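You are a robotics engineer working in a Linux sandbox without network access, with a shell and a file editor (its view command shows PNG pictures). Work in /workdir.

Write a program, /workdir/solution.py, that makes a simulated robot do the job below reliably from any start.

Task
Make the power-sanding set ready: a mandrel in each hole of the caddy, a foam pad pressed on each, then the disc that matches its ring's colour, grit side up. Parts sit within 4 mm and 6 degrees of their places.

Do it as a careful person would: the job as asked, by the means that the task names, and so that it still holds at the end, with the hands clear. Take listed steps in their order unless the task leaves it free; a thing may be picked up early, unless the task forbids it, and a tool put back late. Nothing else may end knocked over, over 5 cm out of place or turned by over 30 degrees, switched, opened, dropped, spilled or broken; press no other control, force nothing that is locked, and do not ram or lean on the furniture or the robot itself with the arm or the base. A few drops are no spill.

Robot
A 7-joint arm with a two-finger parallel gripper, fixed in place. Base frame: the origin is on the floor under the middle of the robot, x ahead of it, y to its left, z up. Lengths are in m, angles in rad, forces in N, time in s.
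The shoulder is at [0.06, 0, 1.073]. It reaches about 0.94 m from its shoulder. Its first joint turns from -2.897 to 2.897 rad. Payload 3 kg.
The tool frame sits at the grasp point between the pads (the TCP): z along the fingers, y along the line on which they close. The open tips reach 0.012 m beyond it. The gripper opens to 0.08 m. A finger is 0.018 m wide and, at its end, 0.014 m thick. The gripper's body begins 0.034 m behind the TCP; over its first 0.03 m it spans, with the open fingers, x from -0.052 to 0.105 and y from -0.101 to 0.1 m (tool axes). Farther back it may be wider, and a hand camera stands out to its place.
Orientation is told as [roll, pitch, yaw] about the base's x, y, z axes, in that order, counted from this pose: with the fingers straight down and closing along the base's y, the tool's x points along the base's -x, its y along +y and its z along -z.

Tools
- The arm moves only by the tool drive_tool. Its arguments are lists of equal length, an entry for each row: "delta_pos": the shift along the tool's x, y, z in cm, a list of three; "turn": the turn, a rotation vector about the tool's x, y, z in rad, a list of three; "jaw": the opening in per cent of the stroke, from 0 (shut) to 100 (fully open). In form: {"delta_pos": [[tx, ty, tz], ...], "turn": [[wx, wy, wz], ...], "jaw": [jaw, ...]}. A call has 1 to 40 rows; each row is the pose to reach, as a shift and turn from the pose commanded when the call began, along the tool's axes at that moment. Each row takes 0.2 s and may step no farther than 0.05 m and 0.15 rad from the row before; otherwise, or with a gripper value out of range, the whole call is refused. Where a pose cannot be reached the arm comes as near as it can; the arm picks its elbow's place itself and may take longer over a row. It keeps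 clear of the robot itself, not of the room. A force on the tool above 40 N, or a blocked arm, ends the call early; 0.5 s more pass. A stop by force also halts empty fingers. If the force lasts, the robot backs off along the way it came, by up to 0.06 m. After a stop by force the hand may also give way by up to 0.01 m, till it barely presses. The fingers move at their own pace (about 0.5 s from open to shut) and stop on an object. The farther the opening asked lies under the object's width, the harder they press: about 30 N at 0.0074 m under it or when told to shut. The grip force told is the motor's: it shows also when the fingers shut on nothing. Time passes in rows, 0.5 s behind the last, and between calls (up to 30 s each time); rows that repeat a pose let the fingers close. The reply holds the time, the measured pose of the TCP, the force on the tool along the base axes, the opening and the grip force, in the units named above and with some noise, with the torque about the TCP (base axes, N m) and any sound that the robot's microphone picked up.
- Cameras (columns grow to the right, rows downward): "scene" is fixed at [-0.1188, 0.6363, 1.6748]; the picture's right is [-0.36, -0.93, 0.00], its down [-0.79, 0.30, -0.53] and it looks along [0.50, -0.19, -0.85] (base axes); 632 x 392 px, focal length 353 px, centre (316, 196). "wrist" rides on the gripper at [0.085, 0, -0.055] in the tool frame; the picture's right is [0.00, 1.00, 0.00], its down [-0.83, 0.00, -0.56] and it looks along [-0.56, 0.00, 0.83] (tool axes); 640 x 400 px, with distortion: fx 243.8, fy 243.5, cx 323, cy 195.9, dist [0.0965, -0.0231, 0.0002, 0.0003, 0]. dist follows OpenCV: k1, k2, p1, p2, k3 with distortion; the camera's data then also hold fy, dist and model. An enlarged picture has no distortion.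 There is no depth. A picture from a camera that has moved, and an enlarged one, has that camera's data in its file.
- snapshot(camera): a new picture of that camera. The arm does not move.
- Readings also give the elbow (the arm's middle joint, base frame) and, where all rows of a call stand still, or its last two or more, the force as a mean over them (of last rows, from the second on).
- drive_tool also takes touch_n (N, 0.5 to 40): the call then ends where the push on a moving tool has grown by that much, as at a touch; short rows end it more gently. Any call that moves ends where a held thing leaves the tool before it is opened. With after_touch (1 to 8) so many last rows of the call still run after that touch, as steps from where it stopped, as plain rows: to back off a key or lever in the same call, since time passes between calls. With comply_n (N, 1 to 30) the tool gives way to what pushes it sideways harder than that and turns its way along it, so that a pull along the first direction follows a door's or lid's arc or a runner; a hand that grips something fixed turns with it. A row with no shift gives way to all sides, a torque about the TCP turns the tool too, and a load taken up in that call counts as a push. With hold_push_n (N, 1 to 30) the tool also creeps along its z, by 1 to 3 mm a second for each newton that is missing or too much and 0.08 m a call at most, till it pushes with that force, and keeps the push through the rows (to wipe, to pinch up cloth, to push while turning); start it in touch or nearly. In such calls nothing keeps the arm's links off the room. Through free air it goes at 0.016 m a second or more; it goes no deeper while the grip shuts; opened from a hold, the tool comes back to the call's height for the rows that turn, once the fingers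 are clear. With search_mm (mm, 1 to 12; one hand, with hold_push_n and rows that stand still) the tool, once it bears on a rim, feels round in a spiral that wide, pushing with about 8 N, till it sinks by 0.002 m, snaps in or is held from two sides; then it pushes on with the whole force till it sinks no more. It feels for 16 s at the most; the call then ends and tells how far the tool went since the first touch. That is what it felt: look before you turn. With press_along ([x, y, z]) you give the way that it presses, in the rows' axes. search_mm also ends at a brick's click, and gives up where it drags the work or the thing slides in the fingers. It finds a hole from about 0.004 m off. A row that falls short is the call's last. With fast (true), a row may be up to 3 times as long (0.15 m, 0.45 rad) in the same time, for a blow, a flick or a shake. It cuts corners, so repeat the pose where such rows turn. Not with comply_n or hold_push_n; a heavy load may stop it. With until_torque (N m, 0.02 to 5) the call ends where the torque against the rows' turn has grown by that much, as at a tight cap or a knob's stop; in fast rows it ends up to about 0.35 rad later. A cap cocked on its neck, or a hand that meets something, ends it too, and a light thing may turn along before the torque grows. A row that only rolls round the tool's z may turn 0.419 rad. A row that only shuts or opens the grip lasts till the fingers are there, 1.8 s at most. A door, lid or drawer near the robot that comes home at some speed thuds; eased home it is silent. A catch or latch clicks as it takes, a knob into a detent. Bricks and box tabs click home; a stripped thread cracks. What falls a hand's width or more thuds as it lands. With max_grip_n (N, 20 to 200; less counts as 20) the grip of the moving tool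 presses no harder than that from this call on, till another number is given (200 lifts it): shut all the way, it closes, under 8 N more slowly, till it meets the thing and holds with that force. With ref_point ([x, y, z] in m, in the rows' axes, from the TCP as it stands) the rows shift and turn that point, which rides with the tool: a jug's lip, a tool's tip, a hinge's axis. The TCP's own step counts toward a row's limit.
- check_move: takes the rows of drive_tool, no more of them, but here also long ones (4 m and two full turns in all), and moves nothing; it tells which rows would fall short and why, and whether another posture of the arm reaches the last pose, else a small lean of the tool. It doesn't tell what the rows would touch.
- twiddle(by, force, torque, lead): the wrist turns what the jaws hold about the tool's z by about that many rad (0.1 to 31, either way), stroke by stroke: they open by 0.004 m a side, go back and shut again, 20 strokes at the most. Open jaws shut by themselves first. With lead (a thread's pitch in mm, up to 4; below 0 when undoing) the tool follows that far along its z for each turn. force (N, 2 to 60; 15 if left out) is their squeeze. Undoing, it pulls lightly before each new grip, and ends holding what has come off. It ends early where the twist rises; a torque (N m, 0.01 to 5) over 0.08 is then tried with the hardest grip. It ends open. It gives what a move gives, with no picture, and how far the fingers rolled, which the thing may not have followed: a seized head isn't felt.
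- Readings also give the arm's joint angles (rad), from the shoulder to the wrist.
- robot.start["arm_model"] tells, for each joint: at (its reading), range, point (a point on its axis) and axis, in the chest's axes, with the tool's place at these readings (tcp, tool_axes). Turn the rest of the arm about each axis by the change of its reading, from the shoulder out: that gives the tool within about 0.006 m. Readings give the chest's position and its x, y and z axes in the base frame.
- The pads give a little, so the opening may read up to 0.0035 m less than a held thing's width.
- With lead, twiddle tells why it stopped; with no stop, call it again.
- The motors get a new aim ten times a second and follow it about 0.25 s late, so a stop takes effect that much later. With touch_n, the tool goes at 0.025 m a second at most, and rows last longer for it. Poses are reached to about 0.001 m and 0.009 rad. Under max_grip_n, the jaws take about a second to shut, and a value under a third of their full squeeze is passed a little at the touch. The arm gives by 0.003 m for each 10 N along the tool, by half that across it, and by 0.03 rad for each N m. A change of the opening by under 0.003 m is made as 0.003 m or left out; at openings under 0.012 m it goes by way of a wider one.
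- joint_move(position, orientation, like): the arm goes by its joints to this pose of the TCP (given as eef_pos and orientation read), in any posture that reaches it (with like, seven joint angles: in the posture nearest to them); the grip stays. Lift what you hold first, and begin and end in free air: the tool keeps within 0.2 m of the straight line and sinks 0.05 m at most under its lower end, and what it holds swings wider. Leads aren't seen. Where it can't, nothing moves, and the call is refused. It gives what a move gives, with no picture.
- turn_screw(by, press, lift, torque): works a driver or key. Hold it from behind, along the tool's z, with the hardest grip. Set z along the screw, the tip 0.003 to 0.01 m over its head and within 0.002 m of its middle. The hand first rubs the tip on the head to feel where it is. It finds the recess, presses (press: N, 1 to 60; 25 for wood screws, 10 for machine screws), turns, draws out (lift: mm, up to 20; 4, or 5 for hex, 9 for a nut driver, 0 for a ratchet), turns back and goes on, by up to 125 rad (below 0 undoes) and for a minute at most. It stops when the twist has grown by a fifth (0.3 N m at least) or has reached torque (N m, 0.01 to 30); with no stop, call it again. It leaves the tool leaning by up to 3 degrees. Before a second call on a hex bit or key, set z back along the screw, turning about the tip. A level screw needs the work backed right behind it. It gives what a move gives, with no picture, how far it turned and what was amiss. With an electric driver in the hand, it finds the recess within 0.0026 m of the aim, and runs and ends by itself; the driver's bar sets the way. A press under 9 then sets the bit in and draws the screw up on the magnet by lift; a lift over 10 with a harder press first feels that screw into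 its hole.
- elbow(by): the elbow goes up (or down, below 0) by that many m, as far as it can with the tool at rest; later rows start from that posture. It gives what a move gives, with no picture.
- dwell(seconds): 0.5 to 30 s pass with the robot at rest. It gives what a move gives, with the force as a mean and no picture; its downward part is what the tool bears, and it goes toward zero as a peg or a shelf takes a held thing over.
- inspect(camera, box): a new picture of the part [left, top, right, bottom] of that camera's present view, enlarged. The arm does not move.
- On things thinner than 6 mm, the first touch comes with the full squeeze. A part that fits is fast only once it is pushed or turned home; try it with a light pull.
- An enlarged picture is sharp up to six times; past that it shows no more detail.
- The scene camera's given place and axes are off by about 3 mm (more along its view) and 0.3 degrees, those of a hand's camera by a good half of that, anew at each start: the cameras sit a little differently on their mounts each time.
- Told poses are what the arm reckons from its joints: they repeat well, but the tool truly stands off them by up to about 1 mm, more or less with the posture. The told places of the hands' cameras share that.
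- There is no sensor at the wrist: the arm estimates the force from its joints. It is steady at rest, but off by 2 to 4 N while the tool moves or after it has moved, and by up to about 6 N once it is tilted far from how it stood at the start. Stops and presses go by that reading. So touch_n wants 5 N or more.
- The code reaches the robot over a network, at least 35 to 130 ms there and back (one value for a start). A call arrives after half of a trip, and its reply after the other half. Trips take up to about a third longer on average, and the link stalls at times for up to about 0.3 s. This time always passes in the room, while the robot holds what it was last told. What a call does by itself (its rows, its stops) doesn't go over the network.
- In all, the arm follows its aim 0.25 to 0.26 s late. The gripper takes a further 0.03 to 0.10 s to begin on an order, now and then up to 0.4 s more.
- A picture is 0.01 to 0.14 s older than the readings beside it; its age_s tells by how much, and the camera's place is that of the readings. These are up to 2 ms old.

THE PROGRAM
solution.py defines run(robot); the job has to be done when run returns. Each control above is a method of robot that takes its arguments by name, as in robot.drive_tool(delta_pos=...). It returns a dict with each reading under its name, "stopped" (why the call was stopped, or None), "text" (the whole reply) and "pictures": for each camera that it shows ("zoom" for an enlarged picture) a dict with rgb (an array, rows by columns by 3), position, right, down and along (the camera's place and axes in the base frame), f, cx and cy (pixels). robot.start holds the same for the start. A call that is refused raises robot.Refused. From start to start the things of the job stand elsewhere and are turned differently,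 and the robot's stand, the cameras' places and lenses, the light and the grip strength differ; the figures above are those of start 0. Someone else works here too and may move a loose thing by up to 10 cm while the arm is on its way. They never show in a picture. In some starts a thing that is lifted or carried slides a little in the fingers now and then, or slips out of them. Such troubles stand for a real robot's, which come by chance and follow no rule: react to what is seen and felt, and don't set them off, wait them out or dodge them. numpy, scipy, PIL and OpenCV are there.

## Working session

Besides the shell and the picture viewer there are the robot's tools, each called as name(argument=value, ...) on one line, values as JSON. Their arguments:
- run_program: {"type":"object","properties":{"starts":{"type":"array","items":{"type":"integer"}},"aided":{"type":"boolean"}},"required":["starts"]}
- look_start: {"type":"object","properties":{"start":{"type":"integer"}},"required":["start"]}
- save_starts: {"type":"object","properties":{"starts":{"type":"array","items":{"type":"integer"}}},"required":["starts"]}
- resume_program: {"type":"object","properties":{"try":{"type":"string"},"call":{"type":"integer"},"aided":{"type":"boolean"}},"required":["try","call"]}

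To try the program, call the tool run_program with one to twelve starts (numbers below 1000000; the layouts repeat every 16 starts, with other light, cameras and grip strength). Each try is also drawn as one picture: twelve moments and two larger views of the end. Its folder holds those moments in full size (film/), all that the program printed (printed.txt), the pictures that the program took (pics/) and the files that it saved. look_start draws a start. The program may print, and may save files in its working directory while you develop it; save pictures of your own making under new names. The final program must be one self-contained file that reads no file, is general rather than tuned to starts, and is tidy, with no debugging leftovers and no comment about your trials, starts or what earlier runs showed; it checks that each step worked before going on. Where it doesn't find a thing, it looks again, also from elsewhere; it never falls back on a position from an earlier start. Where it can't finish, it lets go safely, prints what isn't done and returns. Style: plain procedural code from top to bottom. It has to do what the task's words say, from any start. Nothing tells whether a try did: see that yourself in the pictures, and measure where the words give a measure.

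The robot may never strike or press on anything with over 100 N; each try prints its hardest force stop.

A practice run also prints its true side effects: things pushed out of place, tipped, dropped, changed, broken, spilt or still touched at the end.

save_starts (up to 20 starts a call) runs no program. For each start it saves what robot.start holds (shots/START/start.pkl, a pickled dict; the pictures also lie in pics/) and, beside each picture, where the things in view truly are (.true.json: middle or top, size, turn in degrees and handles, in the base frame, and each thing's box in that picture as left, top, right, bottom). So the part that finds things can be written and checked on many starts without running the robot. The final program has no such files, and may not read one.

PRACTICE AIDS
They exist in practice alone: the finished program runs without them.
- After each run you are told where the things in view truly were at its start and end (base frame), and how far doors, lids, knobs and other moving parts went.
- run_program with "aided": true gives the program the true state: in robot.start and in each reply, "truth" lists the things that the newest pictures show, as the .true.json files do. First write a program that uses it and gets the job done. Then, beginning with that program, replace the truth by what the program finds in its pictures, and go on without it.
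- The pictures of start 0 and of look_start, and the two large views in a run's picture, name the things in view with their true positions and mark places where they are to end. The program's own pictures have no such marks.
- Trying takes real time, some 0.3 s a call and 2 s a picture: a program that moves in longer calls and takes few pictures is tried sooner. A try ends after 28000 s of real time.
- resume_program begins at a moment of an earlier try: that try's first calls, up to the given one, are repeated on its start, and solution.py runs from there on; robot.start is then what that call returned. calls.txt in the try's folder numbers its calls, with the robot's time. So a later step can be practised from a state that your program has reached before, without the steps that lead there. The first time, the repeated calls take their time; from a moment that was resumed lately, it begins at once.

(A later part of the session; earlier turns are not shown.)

```bash
cd /workdir && ls -la . src tmp | head -120 && cat build.sh && wc -l src/*.py
```

```text
.:
total 124
drwxr-xr-x   8 agent agent  4096 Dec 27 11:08 .
drwxr-xr-x  22 root  root   4096 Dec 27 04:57 ..
-rwxr-xr-x   1 agent agent   287 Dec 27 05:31 build.sh
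drwxr-xr-x   2 agent agent  4096 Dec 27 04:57 pics
drwxr-xr-x 106 agent agent  4096 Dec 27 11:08 runs
drwxr-xr-x  18 agent agent  4096 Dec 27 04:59 shots
-rw-r--r--   1 agent agent 85210 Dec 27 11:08 solution.py
drwxr-xr-x   2 agent agent  4096 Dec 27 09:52 src
drwxr-xr-x   3 agent agent  4096 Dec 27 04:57 start0
drwxr-xr-x   6 agent agent  4096 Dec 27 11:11 tmp

src:
total 104
drwxr-xr-x 2 agent agent  4096 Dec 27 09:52 .
drwxr-xr-x 8 agent agent  4096 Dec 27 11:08 ..
-rw-r--r-- 1 agent agent  3199 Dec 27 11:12 a_head.py
-rw-r--r-- 1 agent agent 17975 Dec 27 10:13 b_see.py
-rw-r--r-- 1 agent agent 13569 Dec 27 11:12 c_find.py
-rw-r--r-- 1 agent agent 13970 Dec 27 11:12 d_move.py
-rw-r--r-- 1 agent agent 28000 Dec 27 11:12 e_job.py
-rw-r--r-- 1 agent agent  8426 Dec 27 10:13 z_dev.py

tmp:
total 8280
drwxr-xr-x 6 agent agent    4096 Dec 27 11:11 .
drwxr-xr-x 8 agent agent    4096 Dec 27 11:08 ..
-rw-r--r-- 1 agent agent  415980 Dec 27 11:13 a.png
-rw-r--r-- 1 agent agent     722 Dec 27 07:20 acc.py
-rw-r--r-- 1 agent agent 1452664 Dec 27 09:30 b.png
-rw-r--r-- 1 agent agent    3226 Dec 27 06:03 base.py
-rw-r--r-- 1 agent agent     625 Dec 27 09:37 bias.py
-rw-r--r-- 1 agent agent   19986 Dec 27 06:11 bond.py
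-rw-r--r-- 1 agent agent    1675 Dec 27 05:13 col.py
-rw-r--r-- 1 agent agent      45 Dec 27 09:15 drop.py
-rw-r--r-- 1 agent agent    9148 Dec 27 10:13 e1.py
-rw-r--r-- 1 agent agent    5013 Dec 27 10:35 e2.py
-rw-r--r-- 1 agent agent    2386 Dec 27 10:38 e3.py
-rw-r--r-- 1 agent agent    1598 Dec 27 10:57 e4.py
-rw-r--r-- 1 agent agent     509 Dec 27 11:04 e5.py
-rw-r--r-- 1 agent agent    4294 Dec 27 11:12 e6.py
-rw-r--r-- 1 agent agent     309 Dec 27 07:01 ed.py
-rw-r--r-- 1 agent agent    2231 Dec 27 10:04 flip.py
-rw-r--r-- 1 agent agent    1788 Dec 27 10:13 flip2.py
-rw-r--r-- 1 agent agent     914 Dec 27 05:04 geo.py
-rw-r--r-- 1 agent agent     270 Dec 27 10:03 last.py
-rwxr-xr-x 1 agent agent     255 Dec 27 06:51 lg.sh
-rw-r--r-- 1 agent agent    3574 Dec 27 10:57 lib.py
-rw-r--r-- 1 agent agent 3229202 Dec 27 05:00 m0.png
-rw-r--r-- 1 agent agent 3095445 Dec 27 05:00 m1.png
-rw-r--r-- 1 agent agent     636 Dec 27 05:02 mo.py
-rw-r--r-- 1 agent agent     652 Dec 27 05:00 mont.py
-rw-r--r-- 1 agent agent     301 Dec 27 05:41 pc.py
-rw-r--r-- 1 agent agent    1290 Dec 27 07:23 prof.py
-rw-r--r-- 1 agent agent     610 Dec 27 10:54 res.py
drwxr-xr-x 2 agent agent    4096 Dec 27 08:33 src_027
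drwxr-xr-x 2 agent agent    4096 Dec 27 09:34 src_034
drwxr-xr-x 2 agent agent    4096 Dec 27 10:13 src_041
drwxr-xr-x 2 agent agent    4096 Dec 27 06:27 src_old
-rwxr-xr-x 1 agent agent     698 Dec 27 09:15 sum.sh
-rw-r--r-- 1 agent agent     788 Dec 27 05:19 t1.py
-rw-r--r-- 1 agent agent    1080 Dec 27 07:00 t10.py
-rw-r--r-- 1 agent agent    1289 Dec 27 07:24 t11.py
-rw-r--r-- 1 agent agent    2119 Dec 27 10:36 t12.py
-rw-r--r-- 1 agent agent     182 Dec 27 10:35 t12_before.txt
-rw-r--r-- 1 agent agent    1213 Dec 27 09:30 t13.py
-rw-r--r-- 1 agent agent    1044 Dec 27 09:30 t14.py
-rw-r--r-- 1 agent agent     900 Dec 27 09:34 t15.py
-rw-r--r-- 1 agent agent     745 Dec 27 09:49 t16.py
-rw-r--r-- 1 agent agent     937 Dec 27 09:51 t17.py
-rw-r--r-- 1 agent agent     971 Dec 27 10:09 t18.py
-rw-r--r-- 1 agent agent    1178 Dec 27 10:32 t19.py
-rw-r--r-- 1 agent agent    1615 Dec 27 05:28 t2.py
-rw-r--r-- 1 agent agent     922 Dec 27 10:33 t20.py
-rw-r--r-- 1 agent agent    1416 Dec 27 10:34 t21.py
-rw-r--r-- 1 agent agent    1498 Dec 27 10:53 t22.py
-rw-r--r-- 1 agent agent    1045 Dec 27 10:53 t23.py
-rw-r--r-- 1 agent agent    1763 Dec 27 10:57 t24.py
-rw-r--r-- 1 agent agent    1193 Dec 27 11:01 t25.py
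-rw-r--r-- 1 agent agent    1507 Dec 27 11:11 t26.py
-rw-r--r-- 1 agent agent    2159 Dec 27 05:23 t3.py
-rw-r--r-- 1 agent agent    1824 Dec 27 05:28 t4.py
-rw-r--r-- 1 agent agent    1190 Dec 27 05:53 t5.py
-rw-r--r-- 1 agent agent    1185 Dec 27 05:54 t6.py
-rw-r--r-- 1 agent agent     712 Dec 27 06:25 t7.py
-rw-r--r-- 1 agent agent    1391 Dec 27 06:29 t8.py
-rw-r--r-- 1 agent agent    1318 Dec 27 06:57 t9.py
-rw-r--r-- 1 agent agent     334 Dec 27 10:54 x1.py
-rw-r--r-- 1 agent agent      91 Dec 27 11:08 x2.py
#!/bin/sh
# ./build.sh dev -> with logging appendix;  ./build.sh -> final program
cd /workdir
if [ "$1" = dev ]; then cat src/[a-y]_*.py src/z_dev.py $2 > solution.py; else cat src/[a-y]_*.py > solution.py; fi
python3 -m py_compile solution.py && rm -rf __pycache__ && wc -l solution.py
   70 src/a_head.py
  375 src/b_see.py
  255 src/c_find.py
  290 src/d_move.py
  621 src/e_job.py
  123 src/z_dev.py
 1734 total
```

```bash
cd /workdir && cat src/a_head.py src/b_see.py
```

```text
"""Makes the power-sanding set ready: six mandrels, then six foam pads, then six discs.

Every part is found in the pictures, measured by fitting its rims to the edges in a close look,
measured again in the hand, and checked once more where it was put.
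"""
from functools import lru_cache
from types import SimpleNamespace as Record

import cv2
import numpy as np
from scipy.ndimage import maximum_filter1d
from scipy.optimize import linear_sum_assignment
from scipy.spatial.transform import Rotation

UP = np.array([0.0, 0.0, 1.0])

# The parts, in the order in which they go on: the radius and the depth under the top face of each circular edge.
PROFILE = {
    "mandrel": [(0.025, 0.0), (0.025, 0.0014), (0.025, 0.0096), (0.0094, 0.016), (0.0081, 0.023), (0.003, 0.023), (0.003, 0.0465)],
    "pad": [(0.025, 0.0), (0.025, 0.011), (0.0246, 0.012)],
    "disc": [(0.026, 0.0), (0.026, 0.0038), (0.026, 0.005)],
}
KINDS = list(PROFILE)
THICKNESS = {"mandrel": 0.0096, "pad": 0.012, "disc": 0.005}
RISE = {"mandrel": 0.023, "pad": 0.012, "disc": 0.005}
SHANK = 0.024
HUES = {"red": 3, "yellow": 46, "green": 135, "blue": 215, "purple": 275}
COLOURS = [*HUES, "white"]
KIND_OF = {"black": "mandrel", "orange": "pad", **{colour: "disc" for colour in COLOURS}}
REST_HEIGHT = {"mandrel": 0.047, "pad": 0.012, "disc": 0.02}

# What betrays a part: a patch in a mask, the part's colour and the patch's least half-width. Slim ones stand on edge.
SLIM = 0.002
SIGNS = [("black", "black", 0.008), *[(colour, colour, 0.011) for colour in ["orange", *COLOURS]], ("dim", "black", 0.008),
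         *[(colour, colour, SLIM) for colour in ["orange", *HUES]], ("dull", "white", SLIM)]

# The caddy, about the middle of its six holes and with the red ring's row first, and the things around it.
HOLES = np.array([[x, y, 0.0] for y in (0.046, -0.046) for x in (-0.08, 0.0, 0.08)])
RING_RADIUS = 0.034
CADDY_MIDDLE, CADDY_HALF, CADDY_HEIGHT = (0.0, -0.008, 0.0), (0.125, 0.095), 0.036
TRAY_HEIGHT = 0.009
BAR_PITCH, BAR_HALF, BAR_HEIGHT = 0.085, (0.015, 0.071), 0.033
CARD_WIDTH, CARD_HEIGHT, CARD_LEAN = 0.42, 0.275, 0.14
WOOD_HUE, MAT_HUE = 34, 130
CELL, SEARCH_STEP = 0.003, 0.002

# Overviews: the direction from the caddy's, the distance from the shoulder and the hand's lean.
STATIONS = [((0.0, 0.6, -0.3), (0.55, 0.6, -0.22), (0.5, 0.54, -0.55), (-0.5, 0.54, -0.55), (-0.55, 0.6, -0.22)),
            ((0.0, 0.54, -0.55), (0.35, 0.7, -0.1), (0.7, 0.55, -0.3), (-0.35, 0.7, -0.1), (-0.7, 0.55, -0.3))]

# The robot.
SHOULDER = np.array([0.06, 0.0, 1.073])
DOWN = np.diag([-1.0, 1.0, -1.0])
REACH = (0.28, 0.716)
WRIST_MIDDLE, WRIST_RANGE = 0.87, 2.5
STROKE = 0.08
FINGER_END, FINGER_HALF = 0.012, 0.009
MARGIN, WALL_MARGIN = 0.012, 0.05

# How the parts are handled: jaw openings, leans of the hand, and the push that makes a part fast.
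OPEN, RELEASE = 0.068, 0.058
GRIP = {"mandrel": 0.032, "pad": 0.035, "disc": 0.046}
GRIP_DEPTH = {"mandrel": 0.003, "pad": 0.006, "disc": 0.0065}
LEANS = np.radians([0, -10, 10, -18, 18, -26, 26, -33, 33, -39, 39, -45, 45, -52])
STEEP_LEANS = np.radians([54, -60, 63, -70, 72, -80, 81, 90])
TIPPING = {"mandrel": 1.8, "pad": 1.15, "disc": 1.3}
ROLL_PUSH = 0.004
PRESS = 15


# ---------------------------------------------------------------- geometry

def unit(v):
    return v / np.linalg.norm(v, axis=-1, keepdims=True)


def turn(rotvec):
    return Rotation.from_rotvec(rotvec).as_matrix()


def heading(angle):
    return np.array([np.cos(angle), np.sin(angle), 0.0])


def azimuth(point):
    """The direction in which a point lies from the shoulder."""
    return np.arctan2(point[1] - SHOULDER[1], point[0] - SHOULDER[0])


def angle_between(a, b):
    return float(np.arccos(np.clip(a @ b, -1, 1)))


def swing(axis):
    """The rotation vector of the shortest turn that takes the vertical to this axis."""
    side = np.cross(UP, axis)
    size = np.linalg.norm(side)
    return angle_between(UP, axis) * (side / size if size > 1e-9 else heading(0))


def spokes(axis, count):
    """Unit vectors evenly around an axis."""
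    angles = (np.arange(count) + 0.5) * 2 * np.pi / count
    return np.stack([np.cos(angles), np.sin(angles), 0 * angles], 1) @ turn(swing(axis)).T


AROUND = spokes(UP, 72)


def box_corners(low, high):
    return np.array([[x, y, z] for x in (low[0], high[0]) for y in (low[1], high[1]) for z in (low[2], high[2])])


def part_at(kind, middle, axis):
    """A part, given by the middle of its wide end and by its axis, which points out of its top face."""
    return Record(kind=kind, top=middle + THICKNESS[kind] / 2 * axis, axis=axis)


def middle_of(part):
    return part.top - THICKNESS[part.kind] / 2 * part.axis


def part_points(part):
    """Points on the edges of a part."""
    return np.vstack([part.top - depth * part.axis + radius * spokes(part.axis, 16) for radius, depth in PROFILE[part.kind]])


# ---------------------------------------------------------------- pictures

def camera_axes(picture):
    return np.array([picture["right"], picture["down"], picture["along"]], float)


def make_view(picture, gain=1.0, mount=np.zeros(6)):
    """A picture with its colours balanced and its camera's place corrected."""
    axes = camera_axes(picture)
    rgb = cv2.GaussianBlur(picture["rgb"].astype(np.float32), (0, 0), 0.9) * np.float32(gain) / 255
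    mix = np.float32([[1 / 3, 1 / 3, 1 / 3], [1.3, -1.3, 0], [0.6, 0.6, -1.2]])
    return Record(eye=np.array(picture["position"]) + mount[:3] @ axes, axes=turn(mount[3:]) @ axes,
                  focal=np.array([picture["f"], picture.get("fy", picture["f"])]),
                  centre=np.array([picture["cx"], picture["cy"]]) - 0.5,
                  dist=picture.get("dist", np.zeros(5)), rgb=rgb, tones=rgb @ mix.T,
                  clear=np.ones(rgb.shape[:2], np.uint8))


def project(view, points):
    """Pixel positions of points; those behind the camera land far outside the picture."""
    local = (points - view.eye) @ view.axes.T
    flat = local[..., :2] / np.maximum(local[..., 2:], 0.005)
    r2 = np.minimum((flat ** 2).sum(-1, keepdims=True), 3.0)
    k1, k2, _, _, k3 = view.dist
    return view.centre + view.focal * flat * (1 + r2 * (k1 + r2 * (k2 + r2 * k3)))


def sample(image, pixels):
    """The image's values at a 2-d array of pixel positions, zero outside it."""
    return cv2.remap(image, np.float32(pixels), None, cv2.INTER_LINEAR)


def is_clear(view, pixels):
    height, width = view.clear.shape
    inside = ((pixels > 2) & (pixels < [width - 3, height - 3])).all(-1)
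    return inside & (sample(view.clear, pixels.reshape(-1, *pixels.shape[-2:])).reshape(inside.shape) > 0)


def hide(view, points):
    """Marks the outline of these points as showing nothing of interest."""
    pixels = np.clip(project(view, points), -5000, 5000)
    cv2.fillConvexPoly(view.clear, cv2.convexHull(np.int32(pixels.round())), 0)


def level_grid(centre, half, step):
    """A square of points on the level plane through centre, indexed by [y, x]."""
    span = np.arange(-half, half + step / 2, step)
    x, y = np.meshgrid(span, span)
    return np.stack([x, y, 0 * x], -1) + centre


def from_above(view, grid):
    """The picture laid on a level grid: its colours and where it shows anything."""
    pixels = project(view, grid)
    return sample(view.rgb, pixels), is_clear(view, pixels)


def at_height(view, point, height):
    """Where the line of sight to a point meets a level plane."""
    return view.eye + (point - view.eye) * (height - view.eye[2]) / (point[2] - view.eye[2])


def disk(radius):
    return cv2.getStructuringElement(cv2.MORPH_ELLIPSE, (2 * int(radius) + 1,) * 2)


def tidy(mask, operation, radius):
    return cv2.morphologyEx(np.uint8(mask), operation, disk(radius)) > 0


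def hue_gap(hue, other):
    return np.abs((hue - other + 180) % 360 - 180)


def has_colour(rgb, colour):
    """Which pixels may show a part of this colour, in light or in shade."""
    hue, saturation, value = cv2.split(cv2.cvtColor(np.float32(rgb), cv2.COLOR_RGB2HSV))
    if colour == "black":
        return (value < 0.15) | ((saturation < 0.24) & (value < 0.42))
    if colour == "white":
        return (saturation < 0.24) & (value > 0.28)
    return (hue_gap(hue, HUES.get(colour, WOOD_HUE)) < 25) & (saturation > (0.48 if colour == "orange" else 0.24))


def median_colour(view, points):
    """Hue, saturation and value that the picture shows at these points."""
    pixels = project(view, points)[None]
    rgb = np.median(sample(view.rgb, pixels)[0], axis=0)
    return cv2.cvtColor(np.float32([[rgb]]), cv2.COLOR_RGB2HSV)[0, 0]


# ---------------------------------------------------------------- fitting models to edges

def nearest_edges(view, pixels, normals, reach):
    """For each pixel, the distance along its normal to the best edge within reach, and its contrast."""
    steps = np.arange(-int(reach) - 3, int(reach) + 4)
    across = normals[:, ::-1] * [1, -1]
    lines = pixels[:, None] + steps[None, :, None] * normals[:, None]
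    profile = sum(sample(view.tones, lines + side * across[:, None]) for side in (-1.5, 0, 1.5)) / 3
    slope = np.linalg.norm(profile[:, 2:] - profile[:, :-2], axis=2)
    before, here, after = slope[:, :-2], slope[:, 1:-1], slope[:, 2:]
    contrast = here / (profile[:, 2:-2, 0] + 0.08) * ((here >= before) & (here > after))
    contrast *= is_clear(view, lines[:, 2:-2])
    steps = steps[2:-2]
    best = np.argmax(contrast / (contrast + 0.2) * np.exp(-0.7 * (steps / reach) ** 2), axis=1)
    rows = np.arange(len(best))
    bend = np.minimum(before - 2 * here + after, -1e-9)[rows, best]
    return steps[best] + np.clip(0.5 * (before - after)[rows, best] / bend, -1, 1), contrast[rows, best]


def fit_edges(views, model, start, spread, reaches):
    """Moves a model's parameters until its edges lie on those of the pictures.

    model(parameters, view) gives points on its edges, their directions and their weights (0 if hidden).
    spread is how far each parameter is expected from start; reaches are the search widths in metres.
    Returns the parameters and the share of the edges that was found.
    """
    values, spread = np.array(start, float), np.array(spread, float)
    share = 0.0
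    for reach in reaches:
        slopes, gaps, trust, scales, found, total = [], [], [], [], 0.0, 0.0
        for view in views:
            points, directions, weights = model(values, view)
            pixels = project(view, points)
            use = (weights > 0) & is_clear(view, pixels[None])[0]
            if use.sum() < 8:
                continue
            pixels = pixels[use]
            normals = unit(project(view, (points + 1e-4 * directions)[use]) - pixels)[:, ::-1] * [1, -1]
            size = view.focal[0] / max(np.median((points[use] - view.eye) @ view.axes[2]), 0.02)
            width = max(reach * size, 2.0)
            gap, contrast = nearest_edges(view, pixels, normals, width)
            shifted = [project(view, model(values + step, view)[0][use]) for step in np.diag(spread * 1e-3)]
            slopes.append(np.stack([((s - pixels) * normals).sum(1) * 1e3 for s in shifted], 1))
            sure = np.clip((contrast - 0.02) / 0.04, 0, 1)
            gaps.append(gap)
            trust.append(weights[use] * sure)
            scales.append(np.full(len(gap), 0.2 + width / 5))
            found += (weights[use] * sure * np.clip(2 - np.abs(gap) / max(0.8, 0.0002 * size), 0, 1)).sum()
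            total += weights[use].sum()
        if not slopes:
            return values, 0.0
        slopes, gaps, trust, scales = map(np.concatenate, (slopes, gaps, trust, scales))
        share = found / max(total, 30)
        step = np.zeros(len(values))
        for looseness in (3, 1.5, 1, 1):
            weights = trust / (1 + ((gaps - slopes @ step) / (scales * looseness)) ** 2) ** 2 / (2 * scales) ** 2
            step = np.linalg.solve(slopes.T @ (weights[:, None] * slopes) + np.eye(len(values)),
                                   slopes.T @ (weights * gaps) - (values - start) / spread)
        values = values + step * spread
    return values, share


@lru_cache
def flanks(kind):
    """Radius and depth of points along the steep stretches of a part's profile, two millimetres apart."""
    profile = np.array(PROFILE[kind])
    return np.vstack([np.linspace(upper, lower, int((lower - upper)[1] / 0.002) + 2)[1:-1]
                      for upper, lower in zip(profile, profile[1:]) if (lower - upper)[1] > abs(lower - upper)[0]])


def part_edges(kind, eye):
    """An upright part's edges about its middle, as seen from eye: its outline counts most."""
    half = THICKNESS[kind] / 2
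    profile = np.array([(0.0, 0.0), *PROFILE[kind], (0.0, PROFILE[kind][-1][1])])
    radius, depth = profile[1:-1].T[..., None]
    circles = radius[..., None] * AROUND + (half - depth)[..., None] * UP
    outward, upward = ((eye - circles) * AROUND).sum(2), (eye - circles)[..., 2]
    out, down = np.diff(profile, axis=0).T[..., None]
    facing = np.int32(down[:-1] * outward + out[:-1] * upward > 0) + (down[1:] * outward + out[1:] * upward > 0)
    facing[(facing == 1) & (out[:-1] * down[1:] < down[:-1] * out[1:])] = 0

    toward = eye * [1, 1, 0] + 1e-9
    width, level = flanks(kind).T[..., None]
    cosine = np.minimum(width / np.linalg.norm(toward), 0.99)
    sine = np.sqrt(1 - cosine ** 2)
    lines = [width * (cosine * unit(toward) + sign * sine * np.cross(UP, unit(toward))) + (half - level) * UP for sign in (-1, 1)]

    points = np.vstack([*circles, *lines])
    directions = np.vstack([*[np.cross(UP, AROUND)] * len(circles), [UP] * 2 * len(width)])
    weights = np.append(np.choose(facing, [0.0, 1.0, 0.3]) * radius / radius[0], [sine * (1 - unit(eye)[2] ** 2)] * 2)
    under = -half - points[:, 2]
    crossing = points + (eye - points) * (under / np.maximum(eye[2] - points[:, 2], 1e-6))[:, None]
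    weights[(under > 0.001) & (np.linalg.norm(crossing[:, :2], axis=1) < radius[0] + 0.001)] = 0
    return points, directions, weights


def fit_part(views, part, reach=0.006, spread=(0.01, 0.01, 0.01, 0.1, 0.1), across=heading(0), width=None):
    """Fits a part's pose to the pictures.

    spread is how far it may be shifted along, and tilted about, its own axes, of which y lies along across.
    width is what a soft part is squeezed to, roughly along across.
    """
    ahead = unit(np.cross(across, part.axis) + 1e-6)
    frame = np.column_stack([ahead, np.cross(part.axis, ahead), part.axis])

    def pose(values):
        return middle_of(part) + frame @ values[:3], frame @ turn([*values[3:5], 0])

    def model(values, view):
        middle, shape = pose(values)
        if width:
            line = heading(np.pi / 2 + values[6])
            shape = shape @ (np.eye(3) + np.outer(line, line) * (values[5] / PROFILE[part.kind][0][0] / 2 - 1))
        points, directions, weights = part_edges(part.kind, np.linalg.solve(shape, view.eye - middle))
        return middle + points @ shape.T, directions @ shape.T, weights

    start, spread = ([0] * 5 + [width, 0], [*spread, 0.0001, 0.1]) if width else ([0] * 5, spread)
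    values, share = fit_edges(views, model, start, spread, [*np.geomspace(reach, 0.0005, 6), 0.0004, 0.0004])
    middle, axes = pose(values)
    return Record(**vars(part_at(part.kind, middle, axes[:, 2])), share=share)


def hole_places(pose):
    """The holes of a caddy whose pose is x, y, z and yaw."""
    return HOLES @ turn(pose[3] * UP).T + pose[:3]


def ring_edges(middles):
    points = np.vstack([middle + RING_RADIUS * AROUND for middle in middles])
    return points, np.tile(np.cross(UP, AROUND), (len(middles), 1)), np.ones(len(points))


def fit_caddy(views, pose, reach=0.012, height_spread=0.02):
    return fit_edges(views, lambda values, view: ring_edges(hole_places(values)), pose,
                     [0.02, 0.02, height_spread, 0.1], np.geomspace(reach, 0.0006, 8))


def fit_mount(views, pose):
    """Finds the caddy's pose together with how the hand's camera sits on its mount."""
    def model(values, view):
        points, directions, weights = ring_edges(hole_places(values))
        local = ((points - view.eye) @ view.axes.T - values[4:7]) @ turn(values[7:]).T
        return view.eye + local @ view.axes, directions, weights

    values, share = fit_edges(views, model, [*pose, *np.zeros(6)], [0.02] * 3 + [0.1] + [0.002] * 3 + [0.003] * 3,
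                              np.geomspace(0.008, 0.0005, 9))
    return values[:4], values[4:], share


def edge_field(view, grid):
    """How the edges run at the points of a grid: their doubled angle, as two images."""
    tones = sample(view.tones, project(view, grid))
    gx, gy = cv2.Sobel(tones, -1, 1, 0) / 8, cv2.Sobel(tones, -1, 0, 1) / 8
    power = (gx ** 2 + gy ** 2).sum(2) + (0.04 * (tones[..., 0] + 0.1)) ** 2
    return np.dstack([(gx ** 2 - gy ** 2).sum(2), 2 * (gx * gy).sum(2)]) / power[..., None]


@lru_cache
def templates(kind):
    """Axes all round, and for each the edge field of a part that is seen from straight above."""
    count, half, eye = 300, 22, 0.25 * UP
    levels = 1 - (2 * np.arange(count if kind == "mandrel" else count // 2 + 8) + 1) / count
    axes = [np.sqrt(1 - z ** 2) * heading(2.4 * index) + z * UP for index, z in enumerate(levels)]
    fields = []
    for axis in axes:
        frame = turn(swing(axis))
        points, directions, weights = part_edges(kind, eye @ frame)
        points, (dx, dy, _) = points @ frame.T, frame @ directions.T
        column, row = np.int32(points[:, :2] * eye[2] / (eye[2] - points[:, 2:]) / SEARCH_STEP + half + 0.5).clip(0, 2 * half).T
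        length = np.hypot(dx, dy) + 1e-9
        field = np.zeros((2 * half + 1, 2 * half + 1, 2), np.float32)
        np.add.at(field, (row, column), np.stack([dy ** 2 - dx ** 2, -2 * dx * dy], 1) * (weights / length)[:, None])
        fields.append(cv2.GaussianBlur(field, (0, 0), 0.6) / (weights @ length + 40))
    return np.array(axes), np.array(fields)


def search_part(view, kind, colour, point, heights):
    """The likeliest poses, in any posture, of a part that shows near a point and lies between two heights."""
    axes, fields = templates(kind)
    frame = turn(swing(unit(view.eye - point)))
    size, slack = fields.shape[1], 12
    offsets = level_grid(np.zeros(3), (size // 2 + slack) * SEARCH_STEP, SEARCH_STEP) @ frame.T
    far, near = (np.linalg.norm(at_height(view, point, min(height, view.eye[2] - 0.03)) - view.eye) for height in heights)
    guesses = []
    for distance in np.geomspace(near, far, int(np.log(far / near) / 0.08) + 2):
        grid = view.eye - distance * frame[:, 2] + offsets
        field = edge_field(view, grid) * is_clear(view, project(view, grid))[..., None]
        windows = np.lib.stride_tricks.sliding_window_view(field, fields.shape[1:])
        scores = windows.reshape(-1, fields[0].size) @ fields.reshape(len(axes), -1).T
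        inner = np.s_[size // 2:-(size // 2), size // 2:-(size // 2)]
        coloured = cv2.blur(np.float32(has_colour(from_above(view, grid)[0], colour)), (5, 5))
        scores *= np.clip(2 * coloured[inner], 0, 1).reshape(-1, 1)
        middles = grid[inner].reshape(-1, 3)
        guesses += [(scores[:, k].max(), middles[scores[:, k].argmax()], frame @ axes[k]) for k in np.argsort(-scores.max(0))[:12]]
    chosen = []
    for _, middle, axis in sorted(guesses, key=lambda guess: -guess[0]):
        if all(angle_between(axis, other.axis) > 0.25 or np.linalg.norm(middle - middle_of(other)) > 0.025 for other in chosen):
            chosen.append(part_at(kind, middle, axis))
    return chosen[:7]


def search_caddy(view, centre, half, heights):
    """Looks for the pattern of six rings on level planes. Returns the best pose and its share of edges."""
    step = 0.003
    offsets = level_grid(np.zeros(3), RING_RADIUS + 3 * step, step)
    ring = np.exp(-0.5 * ((np.linalg.norm(offsets, axis=2) - RING_RADIUS) / (0.7 * step)) ** 2)
    double = 2 * np.arctan2(offsets[..., 1], offsets[..., 0])
    yaws = np.radians(np.arange(0, 180, 2))
    patterns = np.array([hole_places(np.array([0, 0, 0, yaw])) for yaw in yaws])
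    guesses = []
    for height in heights:
        grid = level_grid(np.array([*centre[:2], height]), half, step)
        field = edge_field(view, grid)
        response = (cv2.filter2D(field[..., 0], -1, ring * np.cos(double))
                    + cv2.filter2D(field[..., 1], -1, ring * np.sin(double))) / np.float32(ring.sum())
        near = cv2.dilate(response, disk(1))
        peaks = np.flatnonzero(response == cv2.dilate(response, disk(8)))
        peaks = grid.reshape(-1, 3)[peaks[np.argsort(-response.flat[peaks])[:8]]]
        middles = (peaks[:, None, None] - patterns[None]).reshape(-1, 3)
        turns = np.broadcast_to(np.arange(len(yaws))[None, :, None], (len(peaks), len(yaws), 6)).ravel()
        scores = sample(near, (middles[:, None] + patterns[turns] - grid[0, 0])[..., :2] / step).mean(1)
        best = np.argmax(scores)
        guesses.append((scores[best], [*middles[best], yaws[turns[best]]]))
    fits = [fit_caddy([view], pose, 0.008) for _, pose in sorted(guesses, reverse=True)[:3]]
    return max(fits, key=lambda fit: fit[1])
```

```bash
cd /workdir && cat src/c_find.py
```

```text
# ---------------------------------------------------------------- finding things

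def block(centre, yaw=0.0, half=(0.0, 0.0), radius=0.0, slope=0.0):
    """Something that stands on the table: a rounded rectangle about centre, which lies in its top."""
    return Record(centre=np.array(centre), yaw=yaw, half=np.array(half), radius=radius, slope=slope)


def block_around(cells, grid):
    """The smallest rectangular block that holds these cells of a grid, with its x along its length."""
    centre, size, angle = cv2.minAreaRect(np.float32(grid[cells][:, :2]))
    return block([*centre, grid[0, 0, 2]], np.radians(angle + 90 * (size[0] < size[1])), np.sort(size)[::-1] / 2)


def offsets_from(thing, points):
    """How far each point lies beside a block, and how far above it."""
    local = (points - thing.centre) @ turn(thing.yaw * UP)
    x, y = np.abs(local[..., 0]) - thing.half[0], np.abs(local[..., 1]) - thing.half[1]
    beside = np.hypot(np.maximum(x, 0), np.maximum(y, 0)) + np.minimum(np.maximum(x, y), 0) - thing.radius
    return beside, local[..., 2] - thing.slope * local[..., 1]


def gaps_to(thing, points):
    """How far each point stays clear of a block."""
    beside, above = offsets_from(thing, points)
    return np.maximum(beside, above / np.hypot(1, thing.slope))


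def blobs(mask, least):
    """The connected pieces of a mask that have at least so many cells."""
    count, labels, stats, _ = cv2.connectedComponentsWithStats(np.uint8(mask))
    return [labels == label for label in range(1, count) if stats[label, cv2.CC_STAT_AREA] >= least]


def colour_masks(job, view, grid):
    """Sorts the cells of a level grid by the colour that the view shows there, judged against the table's."""
    rgb, seen = from_above(view, grid)
    hue, saturation, value = cv2.split(cv2.cvtColor(rgb, cv2.COLOR_RGB2HSV))
    around = level_grid(np.array([*view.eye[:2], job.table]), 0.5, 0.01)
    rgb, usable = from_above(view, around)
    hsv = cv2.cvtColor(rgb, cv2.COLOR_RGB2HSV)[usable & (gaps_to(caddy_block(job), around) > 0.02)]
    wooden = hsv[(hue_gap(hsv[:, 0], WOOD_HUE) < 12) & (hsv[:, 1] > 0.2) & (hsv[:, 1] < 0.5) & (hsv[:, 2] > 0.2)]
    wood = np.median(wooden, axis=0) if len(wooden) > 20 else (WOOD_HUE, 0.4, 0.5)
    light = value / wood[2]
    masks = {name: (hue_gap(hue, middle) < 18) & (saturation > 0.3) & (light > 0.5) for name, middle in HUES.items()}
    masks["yellow"] &= (hue > wood[0] + 7) & (saturation > 0.5)
    masks["white"] = (saturation < 0.14) & (light > 1.15)
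    masks["pale"] = (saturation < 0.16) & (light > 0.9)
    masks["dull"] = (saturation < 0.7 * wood[1]) & (light > 0.7)
    masks["black"] = (saturation < 0.18) & (light < 0.42)
    masks["dim"] = (saturation < 0.1) & (light < 0.6)
    masks["orange"] = (hue_gap(hue, wood[0]) < 7) & (saturation > wood[1] + 0.1) & (light > 0.6)
    masks["wood"] = (hue_gap(hue, wood[0]) < 12) & (saturation > 0.2) & (light > 0.8)
    masks["mat"] = (hue_gap(hue, MAT_HUE) < 70) & (saturation > 0.03) & (saturation < 0.3) & (np.abs(light - 0.65) < 0.3)
    return {name: mask & seen for name, mask in masks.items()}


def caddy_block(job):
    return block(job.caddy[:3] + turn(job.caddy[3] * UP) @ CADDY_MIDDLE, job.caddy[3], CADDY_HALF)


def read_rings(views, pose):
    """The colours of the caddy's rings, and the white balance that the white one gives."""
    circles = hole_places(pose)[:, None] + 0.6 * RING_RADIUS * spokes(UP, 24)
    samples = np.hstack([sample(view.rgb, project(view, circles)) for view in views])
    shown = np.hstack([is_clear(view, project(view, circles)) for view in views])
    rgb = np.array([np.median(ring[seen] if seen.any() else ring, axis=0) for ring, seen in zip(samples, shown)])
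    white = rgb[np.argmax(rgb.min(1))]
    gain = white.mean() / white
    hue, saturation, _ = cv2.cvtColor(np.float32([rgb * gain]), cv2.COLOR_RGB2HSV)[0].T
    costs = [hue_gap(hue, middle) + 90 * (saturation < 0.15) for middle in HUES.values()] + [200 * saturation]
    _, order = linear_sum_assignment(np.transpose(costs))
    return [COLOURS[index] for index in order], gain


def vote(job, views, height, colour, rivals):
    """A level grid round the caddy, and the cells that more views show in this colour than in a rival one."""
    grid = level_grid(np.array([*job.caddy[:2], job.table + height]), 0.7, CELL)
    masks = [colour_masks(job, view, grid) for view in views]
    return grid, sum(np.int32(mask[colour]) - sum(mask[rival] for rival in rivals) for mask in masks) > 0


def find_card(job, views):
    """The instruction card, found by its lower edge, as a sloping block; None if it doesn't show."""
    grid, paper = vote(job, views, 0.0, "pale", ["wood"])
    paper = np.float32(tidy(paper, cv2.MORPH_CLOSE, 2))
    offsets = level_grid(np.zeros(3), 80 * CELL, CELL)
    ahead = azimuth(job.caddy)
    best = (0.5, None, None)
    for yaw in ahead + np.radians(np.arange(-75, 75, 1.5)):
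        along, back = np.abs(offsets @ heading(yaw - np.pi / 2)), offsets @ heading(yaw)
        inside = (along < CARD_WIDTH / 2) & (back >= 0) & (back < 0.01)
        outside = (along < CARD_WIDTH / 2 + 0.02) & (np.abs(back) < 0.01) & ~inside
        scores = cv2.filter2D(paper, -1, inside / inside.sum() - 1.5 * outside / outside.sum())
        if scores.max() > best[0]:
            best = (scores.max(), yaw, grid.reshape(-1, 3)[np.argmax(scores)])
    _, yaw, foot = best
    if foot is None:
        return None
    middle = foot + (CARD_LEAN * heading(yaw) + CARD_HEIGHT * UP) / 2
    return block(middle, yaw - np.pi / 2, [CARD_WIDTH / 2 + 0.005, CARD_LEAN / 2], 0.0, CARD_HEIGHT / CARD_LEAN)


def card_corners(card):
    corners = box_corners([*-card.half, 0], [*card.half, 0])
    corners[:, 2] = card.slope * corners[:, 1]
    return corners @ turn(card.yaw * UP).T + card.centre


def find_rack(grid, wood, tray):
    """The three wooden bars of the mandrels' rack, if a tray holds them."""
    def score(middle):
        return sample(wood, (middle + cells - grid[0, 0])[..., :2] / CELL).mean()

    frame = turn(tray.yaw * UP)
    bars = np.outer([-BAR_PITCH, 0, BAR_PITCH], frame[:, 0])
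    cells = bars[:, None] + (level_grid(np.zeros(3), 1, 0.125) * [*BAR_HALF, 0]).reshape(-1, 3) @ frame.T
    middle = max(level_grid(np.array([*tray.centre[:2], grid[0, 0, 2]]), 0.012, 0.002).reshape(-1, 3), key=score)
    return [block(middle + bar, tray.yaw, BAR_HALF) for bar in bars] if score(middle) > 0.45 else []


def find_trays(job, views):
    """Blocks for the trays and for the rack in one of them."""
    grid, mat = vote(job, views, TRAY_HEIGHT, "mat", ["wood"])
    mat = tidy(tidy(mat, cv2.MORPH_OPEN, 2), cv2.MORPH_CLOSE, 0.035 / CELL)
    trays = [block_around(cells, grid) for cells in blobs(mat, 0.015 / CELL ** 2)]
    trays = [block(tray.centre, tray.yaw, tray.half + 0.005) for tray in trays if tray.half[0] < 0.22]
    grid, wood = vote(job, views, BAR_HEIGHT, "wood", ["mat"])
    return trays + [bar for tray in trays for bar in find_rack(grid, np.float32(wood), tray)]


def find_table(job, views):
    """The table's top, as far as the views show it."""
    grid, wood = vote(job, views, 0.0, "wood", ["black"])
    wood = tidy(tidy(wood, cv2.MORPH_OPEN, 3), cv2.MORPH_CLOSE, 0.03 / CELL)
    return block_around(max(blobs(wood, 1), key=np.sum), grid)


def walls_at(tabletop):
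    """Tall blocks at the table's two ends, where a wall or a machine may stand."""
    beyond = (tabletop.half[0] + 1) * heading(tabletop.yaw)
    return [block(tabletop.centre + side * beyond + 2 * UP, tabletop.yaw, [1 + WALL_MARGIN, 2]) for side in (-1, 1)]


def inside_table(job, points):
    """How far points lie within the table's edges."""
    return -offsets_from(job.tabletop, points)[0]


def nearest_hue(hue, hues):
    return min(hues, key=lambda colour: hue_gap(hue, hues[colour]))


def face_colour(view, part):
    """The colour of the face that a part turns to the camera."""
    hue, saturation, value = median_colour(view, middle_of(part) + 0.016 * spokes(part.axis, 24))
    if saturation >= 0.24 and value >= 0.15:
        return nearest_hue(hue, {**HUES, "orange": WOOD_HUE})
    if value > (0.42 if part.kind == "mandrel" else 0.28):
        return "white"
    return "mat" if hue_gap(hue, MAT_HUE) < 55 and saturation > 0.03 else "black"


def shows_back(view, part):
    """Whether a pad or a disc turns its back, which is pale, to the camera."""
    return part.kind != "mandrel" and part.axis @ unit(view.eye - part.top) < -0.35


def colour_shown(view, part):
    return "white" if shows_back(view, part) else part.colour


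def fit_resting(job, views, part):
    """Fits a loose part, and marks the fit down if it sinks into the table, floats, or doesn't show the part's colour."""
    fit, view = fit_part(views, part), views[-1]
    if (fit.kind == "pad" and abs(fit.axis[2]) < 0.5 and abs(fit.axis @ unit(view.eye - fit.top)) > 0.35
            and shows_back(view, fit) == (face_colour(view, fit) == "orange")):
        vars(fit).update(vars(part_at("pad", middle_of(fit), -fit.axis)))
    points, doubt = part_points(fit), 0.025 * np.linalg.norm(view.eye - fit.top)
    itself = [other for other in job.loose if other.kind == part.kind and np.linalg.norm(other.top - part.top) < 0.03]
    afloat = min(gaps_to(thing, points).min() for thing in obstacles(job, itself)) - 0.012
    sunk = job.table - points[:, 2].min()
    face = middle_of(fit) + np.linspace(0.004, 0.022, 4)[:, None, None] * spokes(fit.axis, 16)
    fit.colour = part.colour
    filled = has_colour(sample(view.rgb, project(view, face)), colour_shown(view, fit)).mean()
    fit.share -= 15 * max(sunk - doubt, afloat - doubt, 0) + max(0.7 - filled, 0)
    fit.top = at_height(view, fit.top, fit.top[2] + max(sunk, 0))
    fit.trust = fit.share - np.linalg.norm(view.eye - fit.top)
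    return fit


def measure_part(job, views, part):
    """Fits a part from where it is believed to be; if that fits badly, searches all postures and those that look alike."""
    def fit_from(middle, axis):
        return fit_resting(job, views, Record(**vars(part_at(part.kind, middle, side * axis)), colour=part.colour))

    view, best = views[-1], fit_resting(job, views, part)
    if best.share > 0.85:
        return best
    side = -1 if shows_back(view, part) else 1
    guesses = search_part(view, part.kind, colour_shown(view, part), middle_of(part), job.table + np.array([0.003, 0.085]))
    found = sorted((fit_from(middle_of(guess), guess.axis) for guess in guesses), key=lambda fit: -fit.share)[:2]
    middle = middle_of(found[0])
    upright = [fit_from(at_height(view, middle, job.table + REST_HEIGHT[part.kind]), UP), fit_from(middle, UP)]
    for fit in found[:]:
        axis, sight = side * fit.axis, unit(view.eye - middle_of(fit))
        mirrored = 2 * (axis @ sight) * sight - axis
        found += [fit_from(middle_of(fit), twin) for twin in [mirrored, -mirrored, -axis][:3 if part.kind == "mandrel" else 1]]
    for fit in [*upright, max(found, key=lambda fit: fit.share)]:
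        if fit.share > best.share + 0.04:
            best = fit
    return best


def is_wanted(job, colour):
    """Whether a face of this colour may belong to a part that is not yet in its place; a white one may be any part's back."""
    kind = KIND_OF[colour]
    stacks = [job.stacks[job.rings.index(colour)]] if colour in HUES else job.stacks
    return any(len(stack) <= KINDS.index(kind) for stack in stacks)


def patches(mask, grid, narrowest):
    """The middles of a mask's patches that may be parts. A slim patch must also be as long as a part is wide."""
    mask, step = tidy(mask, cv2.MORPH_CLOSE, 1), grid[0, 1, 0] - grid[0, 0, 0]
    if narrowest == SLIM:
        blocks = [block_around(cells, grid) for cells in blobs(mask, 50)]
        return [patch.centre for patch in blocks if 0.02 < patch.half[0] < 0.032]
    depth = cv2.GaussianBlur(cv2.distanceTransform(np.uint8(mask), cv2.DIST_L2, 5) * np.float32(step), (0, 0), 1.5)
    return grid[(depth == cv2.dilate(depth, disk(10))) & (depth > narrowest) & (depth < 0.04)]


def spot_parts(job, view, centre, half):
    """The parts that a view shows within a square about centre."""
    grid = level_grid(np.array([*centre[:2], job.table + 0.025]), half, SEARCH_STEP)
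    masks = colour_masks(job, view, grid)
    parts = []
    for sign, colour, narrowest in SIGNS:
        kind = KIND_OF[colour]
        hole = job.rings.index(colour) if kind == "disc" else None
        for point in patches(masks[sign] & is_wanted(job, colour), grid, narrowest):
            if (inside_table(job, point) < -0.03
                    or any(np.linalg.norm(at_height(view, middle_of(other), point[2]) - point) < 0.025 for other in parts)
                    or (kind == "disc" and len(job.stacks[hole]) < 2
                        and np.linalg.norm(at_height(view, point, job.caddy[2]) - hole_places(job.caddy)[hole]) < RING_RADIUS)):
                continue
            part = part_at(kind, at_height(view, point, job.table + REST_HEIGHT[kind]), UP)
            part.colour = colour
            part = measure_part(job, [view], part)
            if (part.share > (0.75 if narrowest == SLIM else 0.6) and face_colour(view, part) == colour_shown(view, part)
                    and inside_table(job, at_height(view, middle_of(part), job.table)) > 0.01
                    and middle_of(part)[2] - job.table < 0.11
                    and all(np.linalg.norm(middle_of(part) - middle_of(other)) > 0.02 for other in parts)):
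                parts.append(part)
    return parts
```

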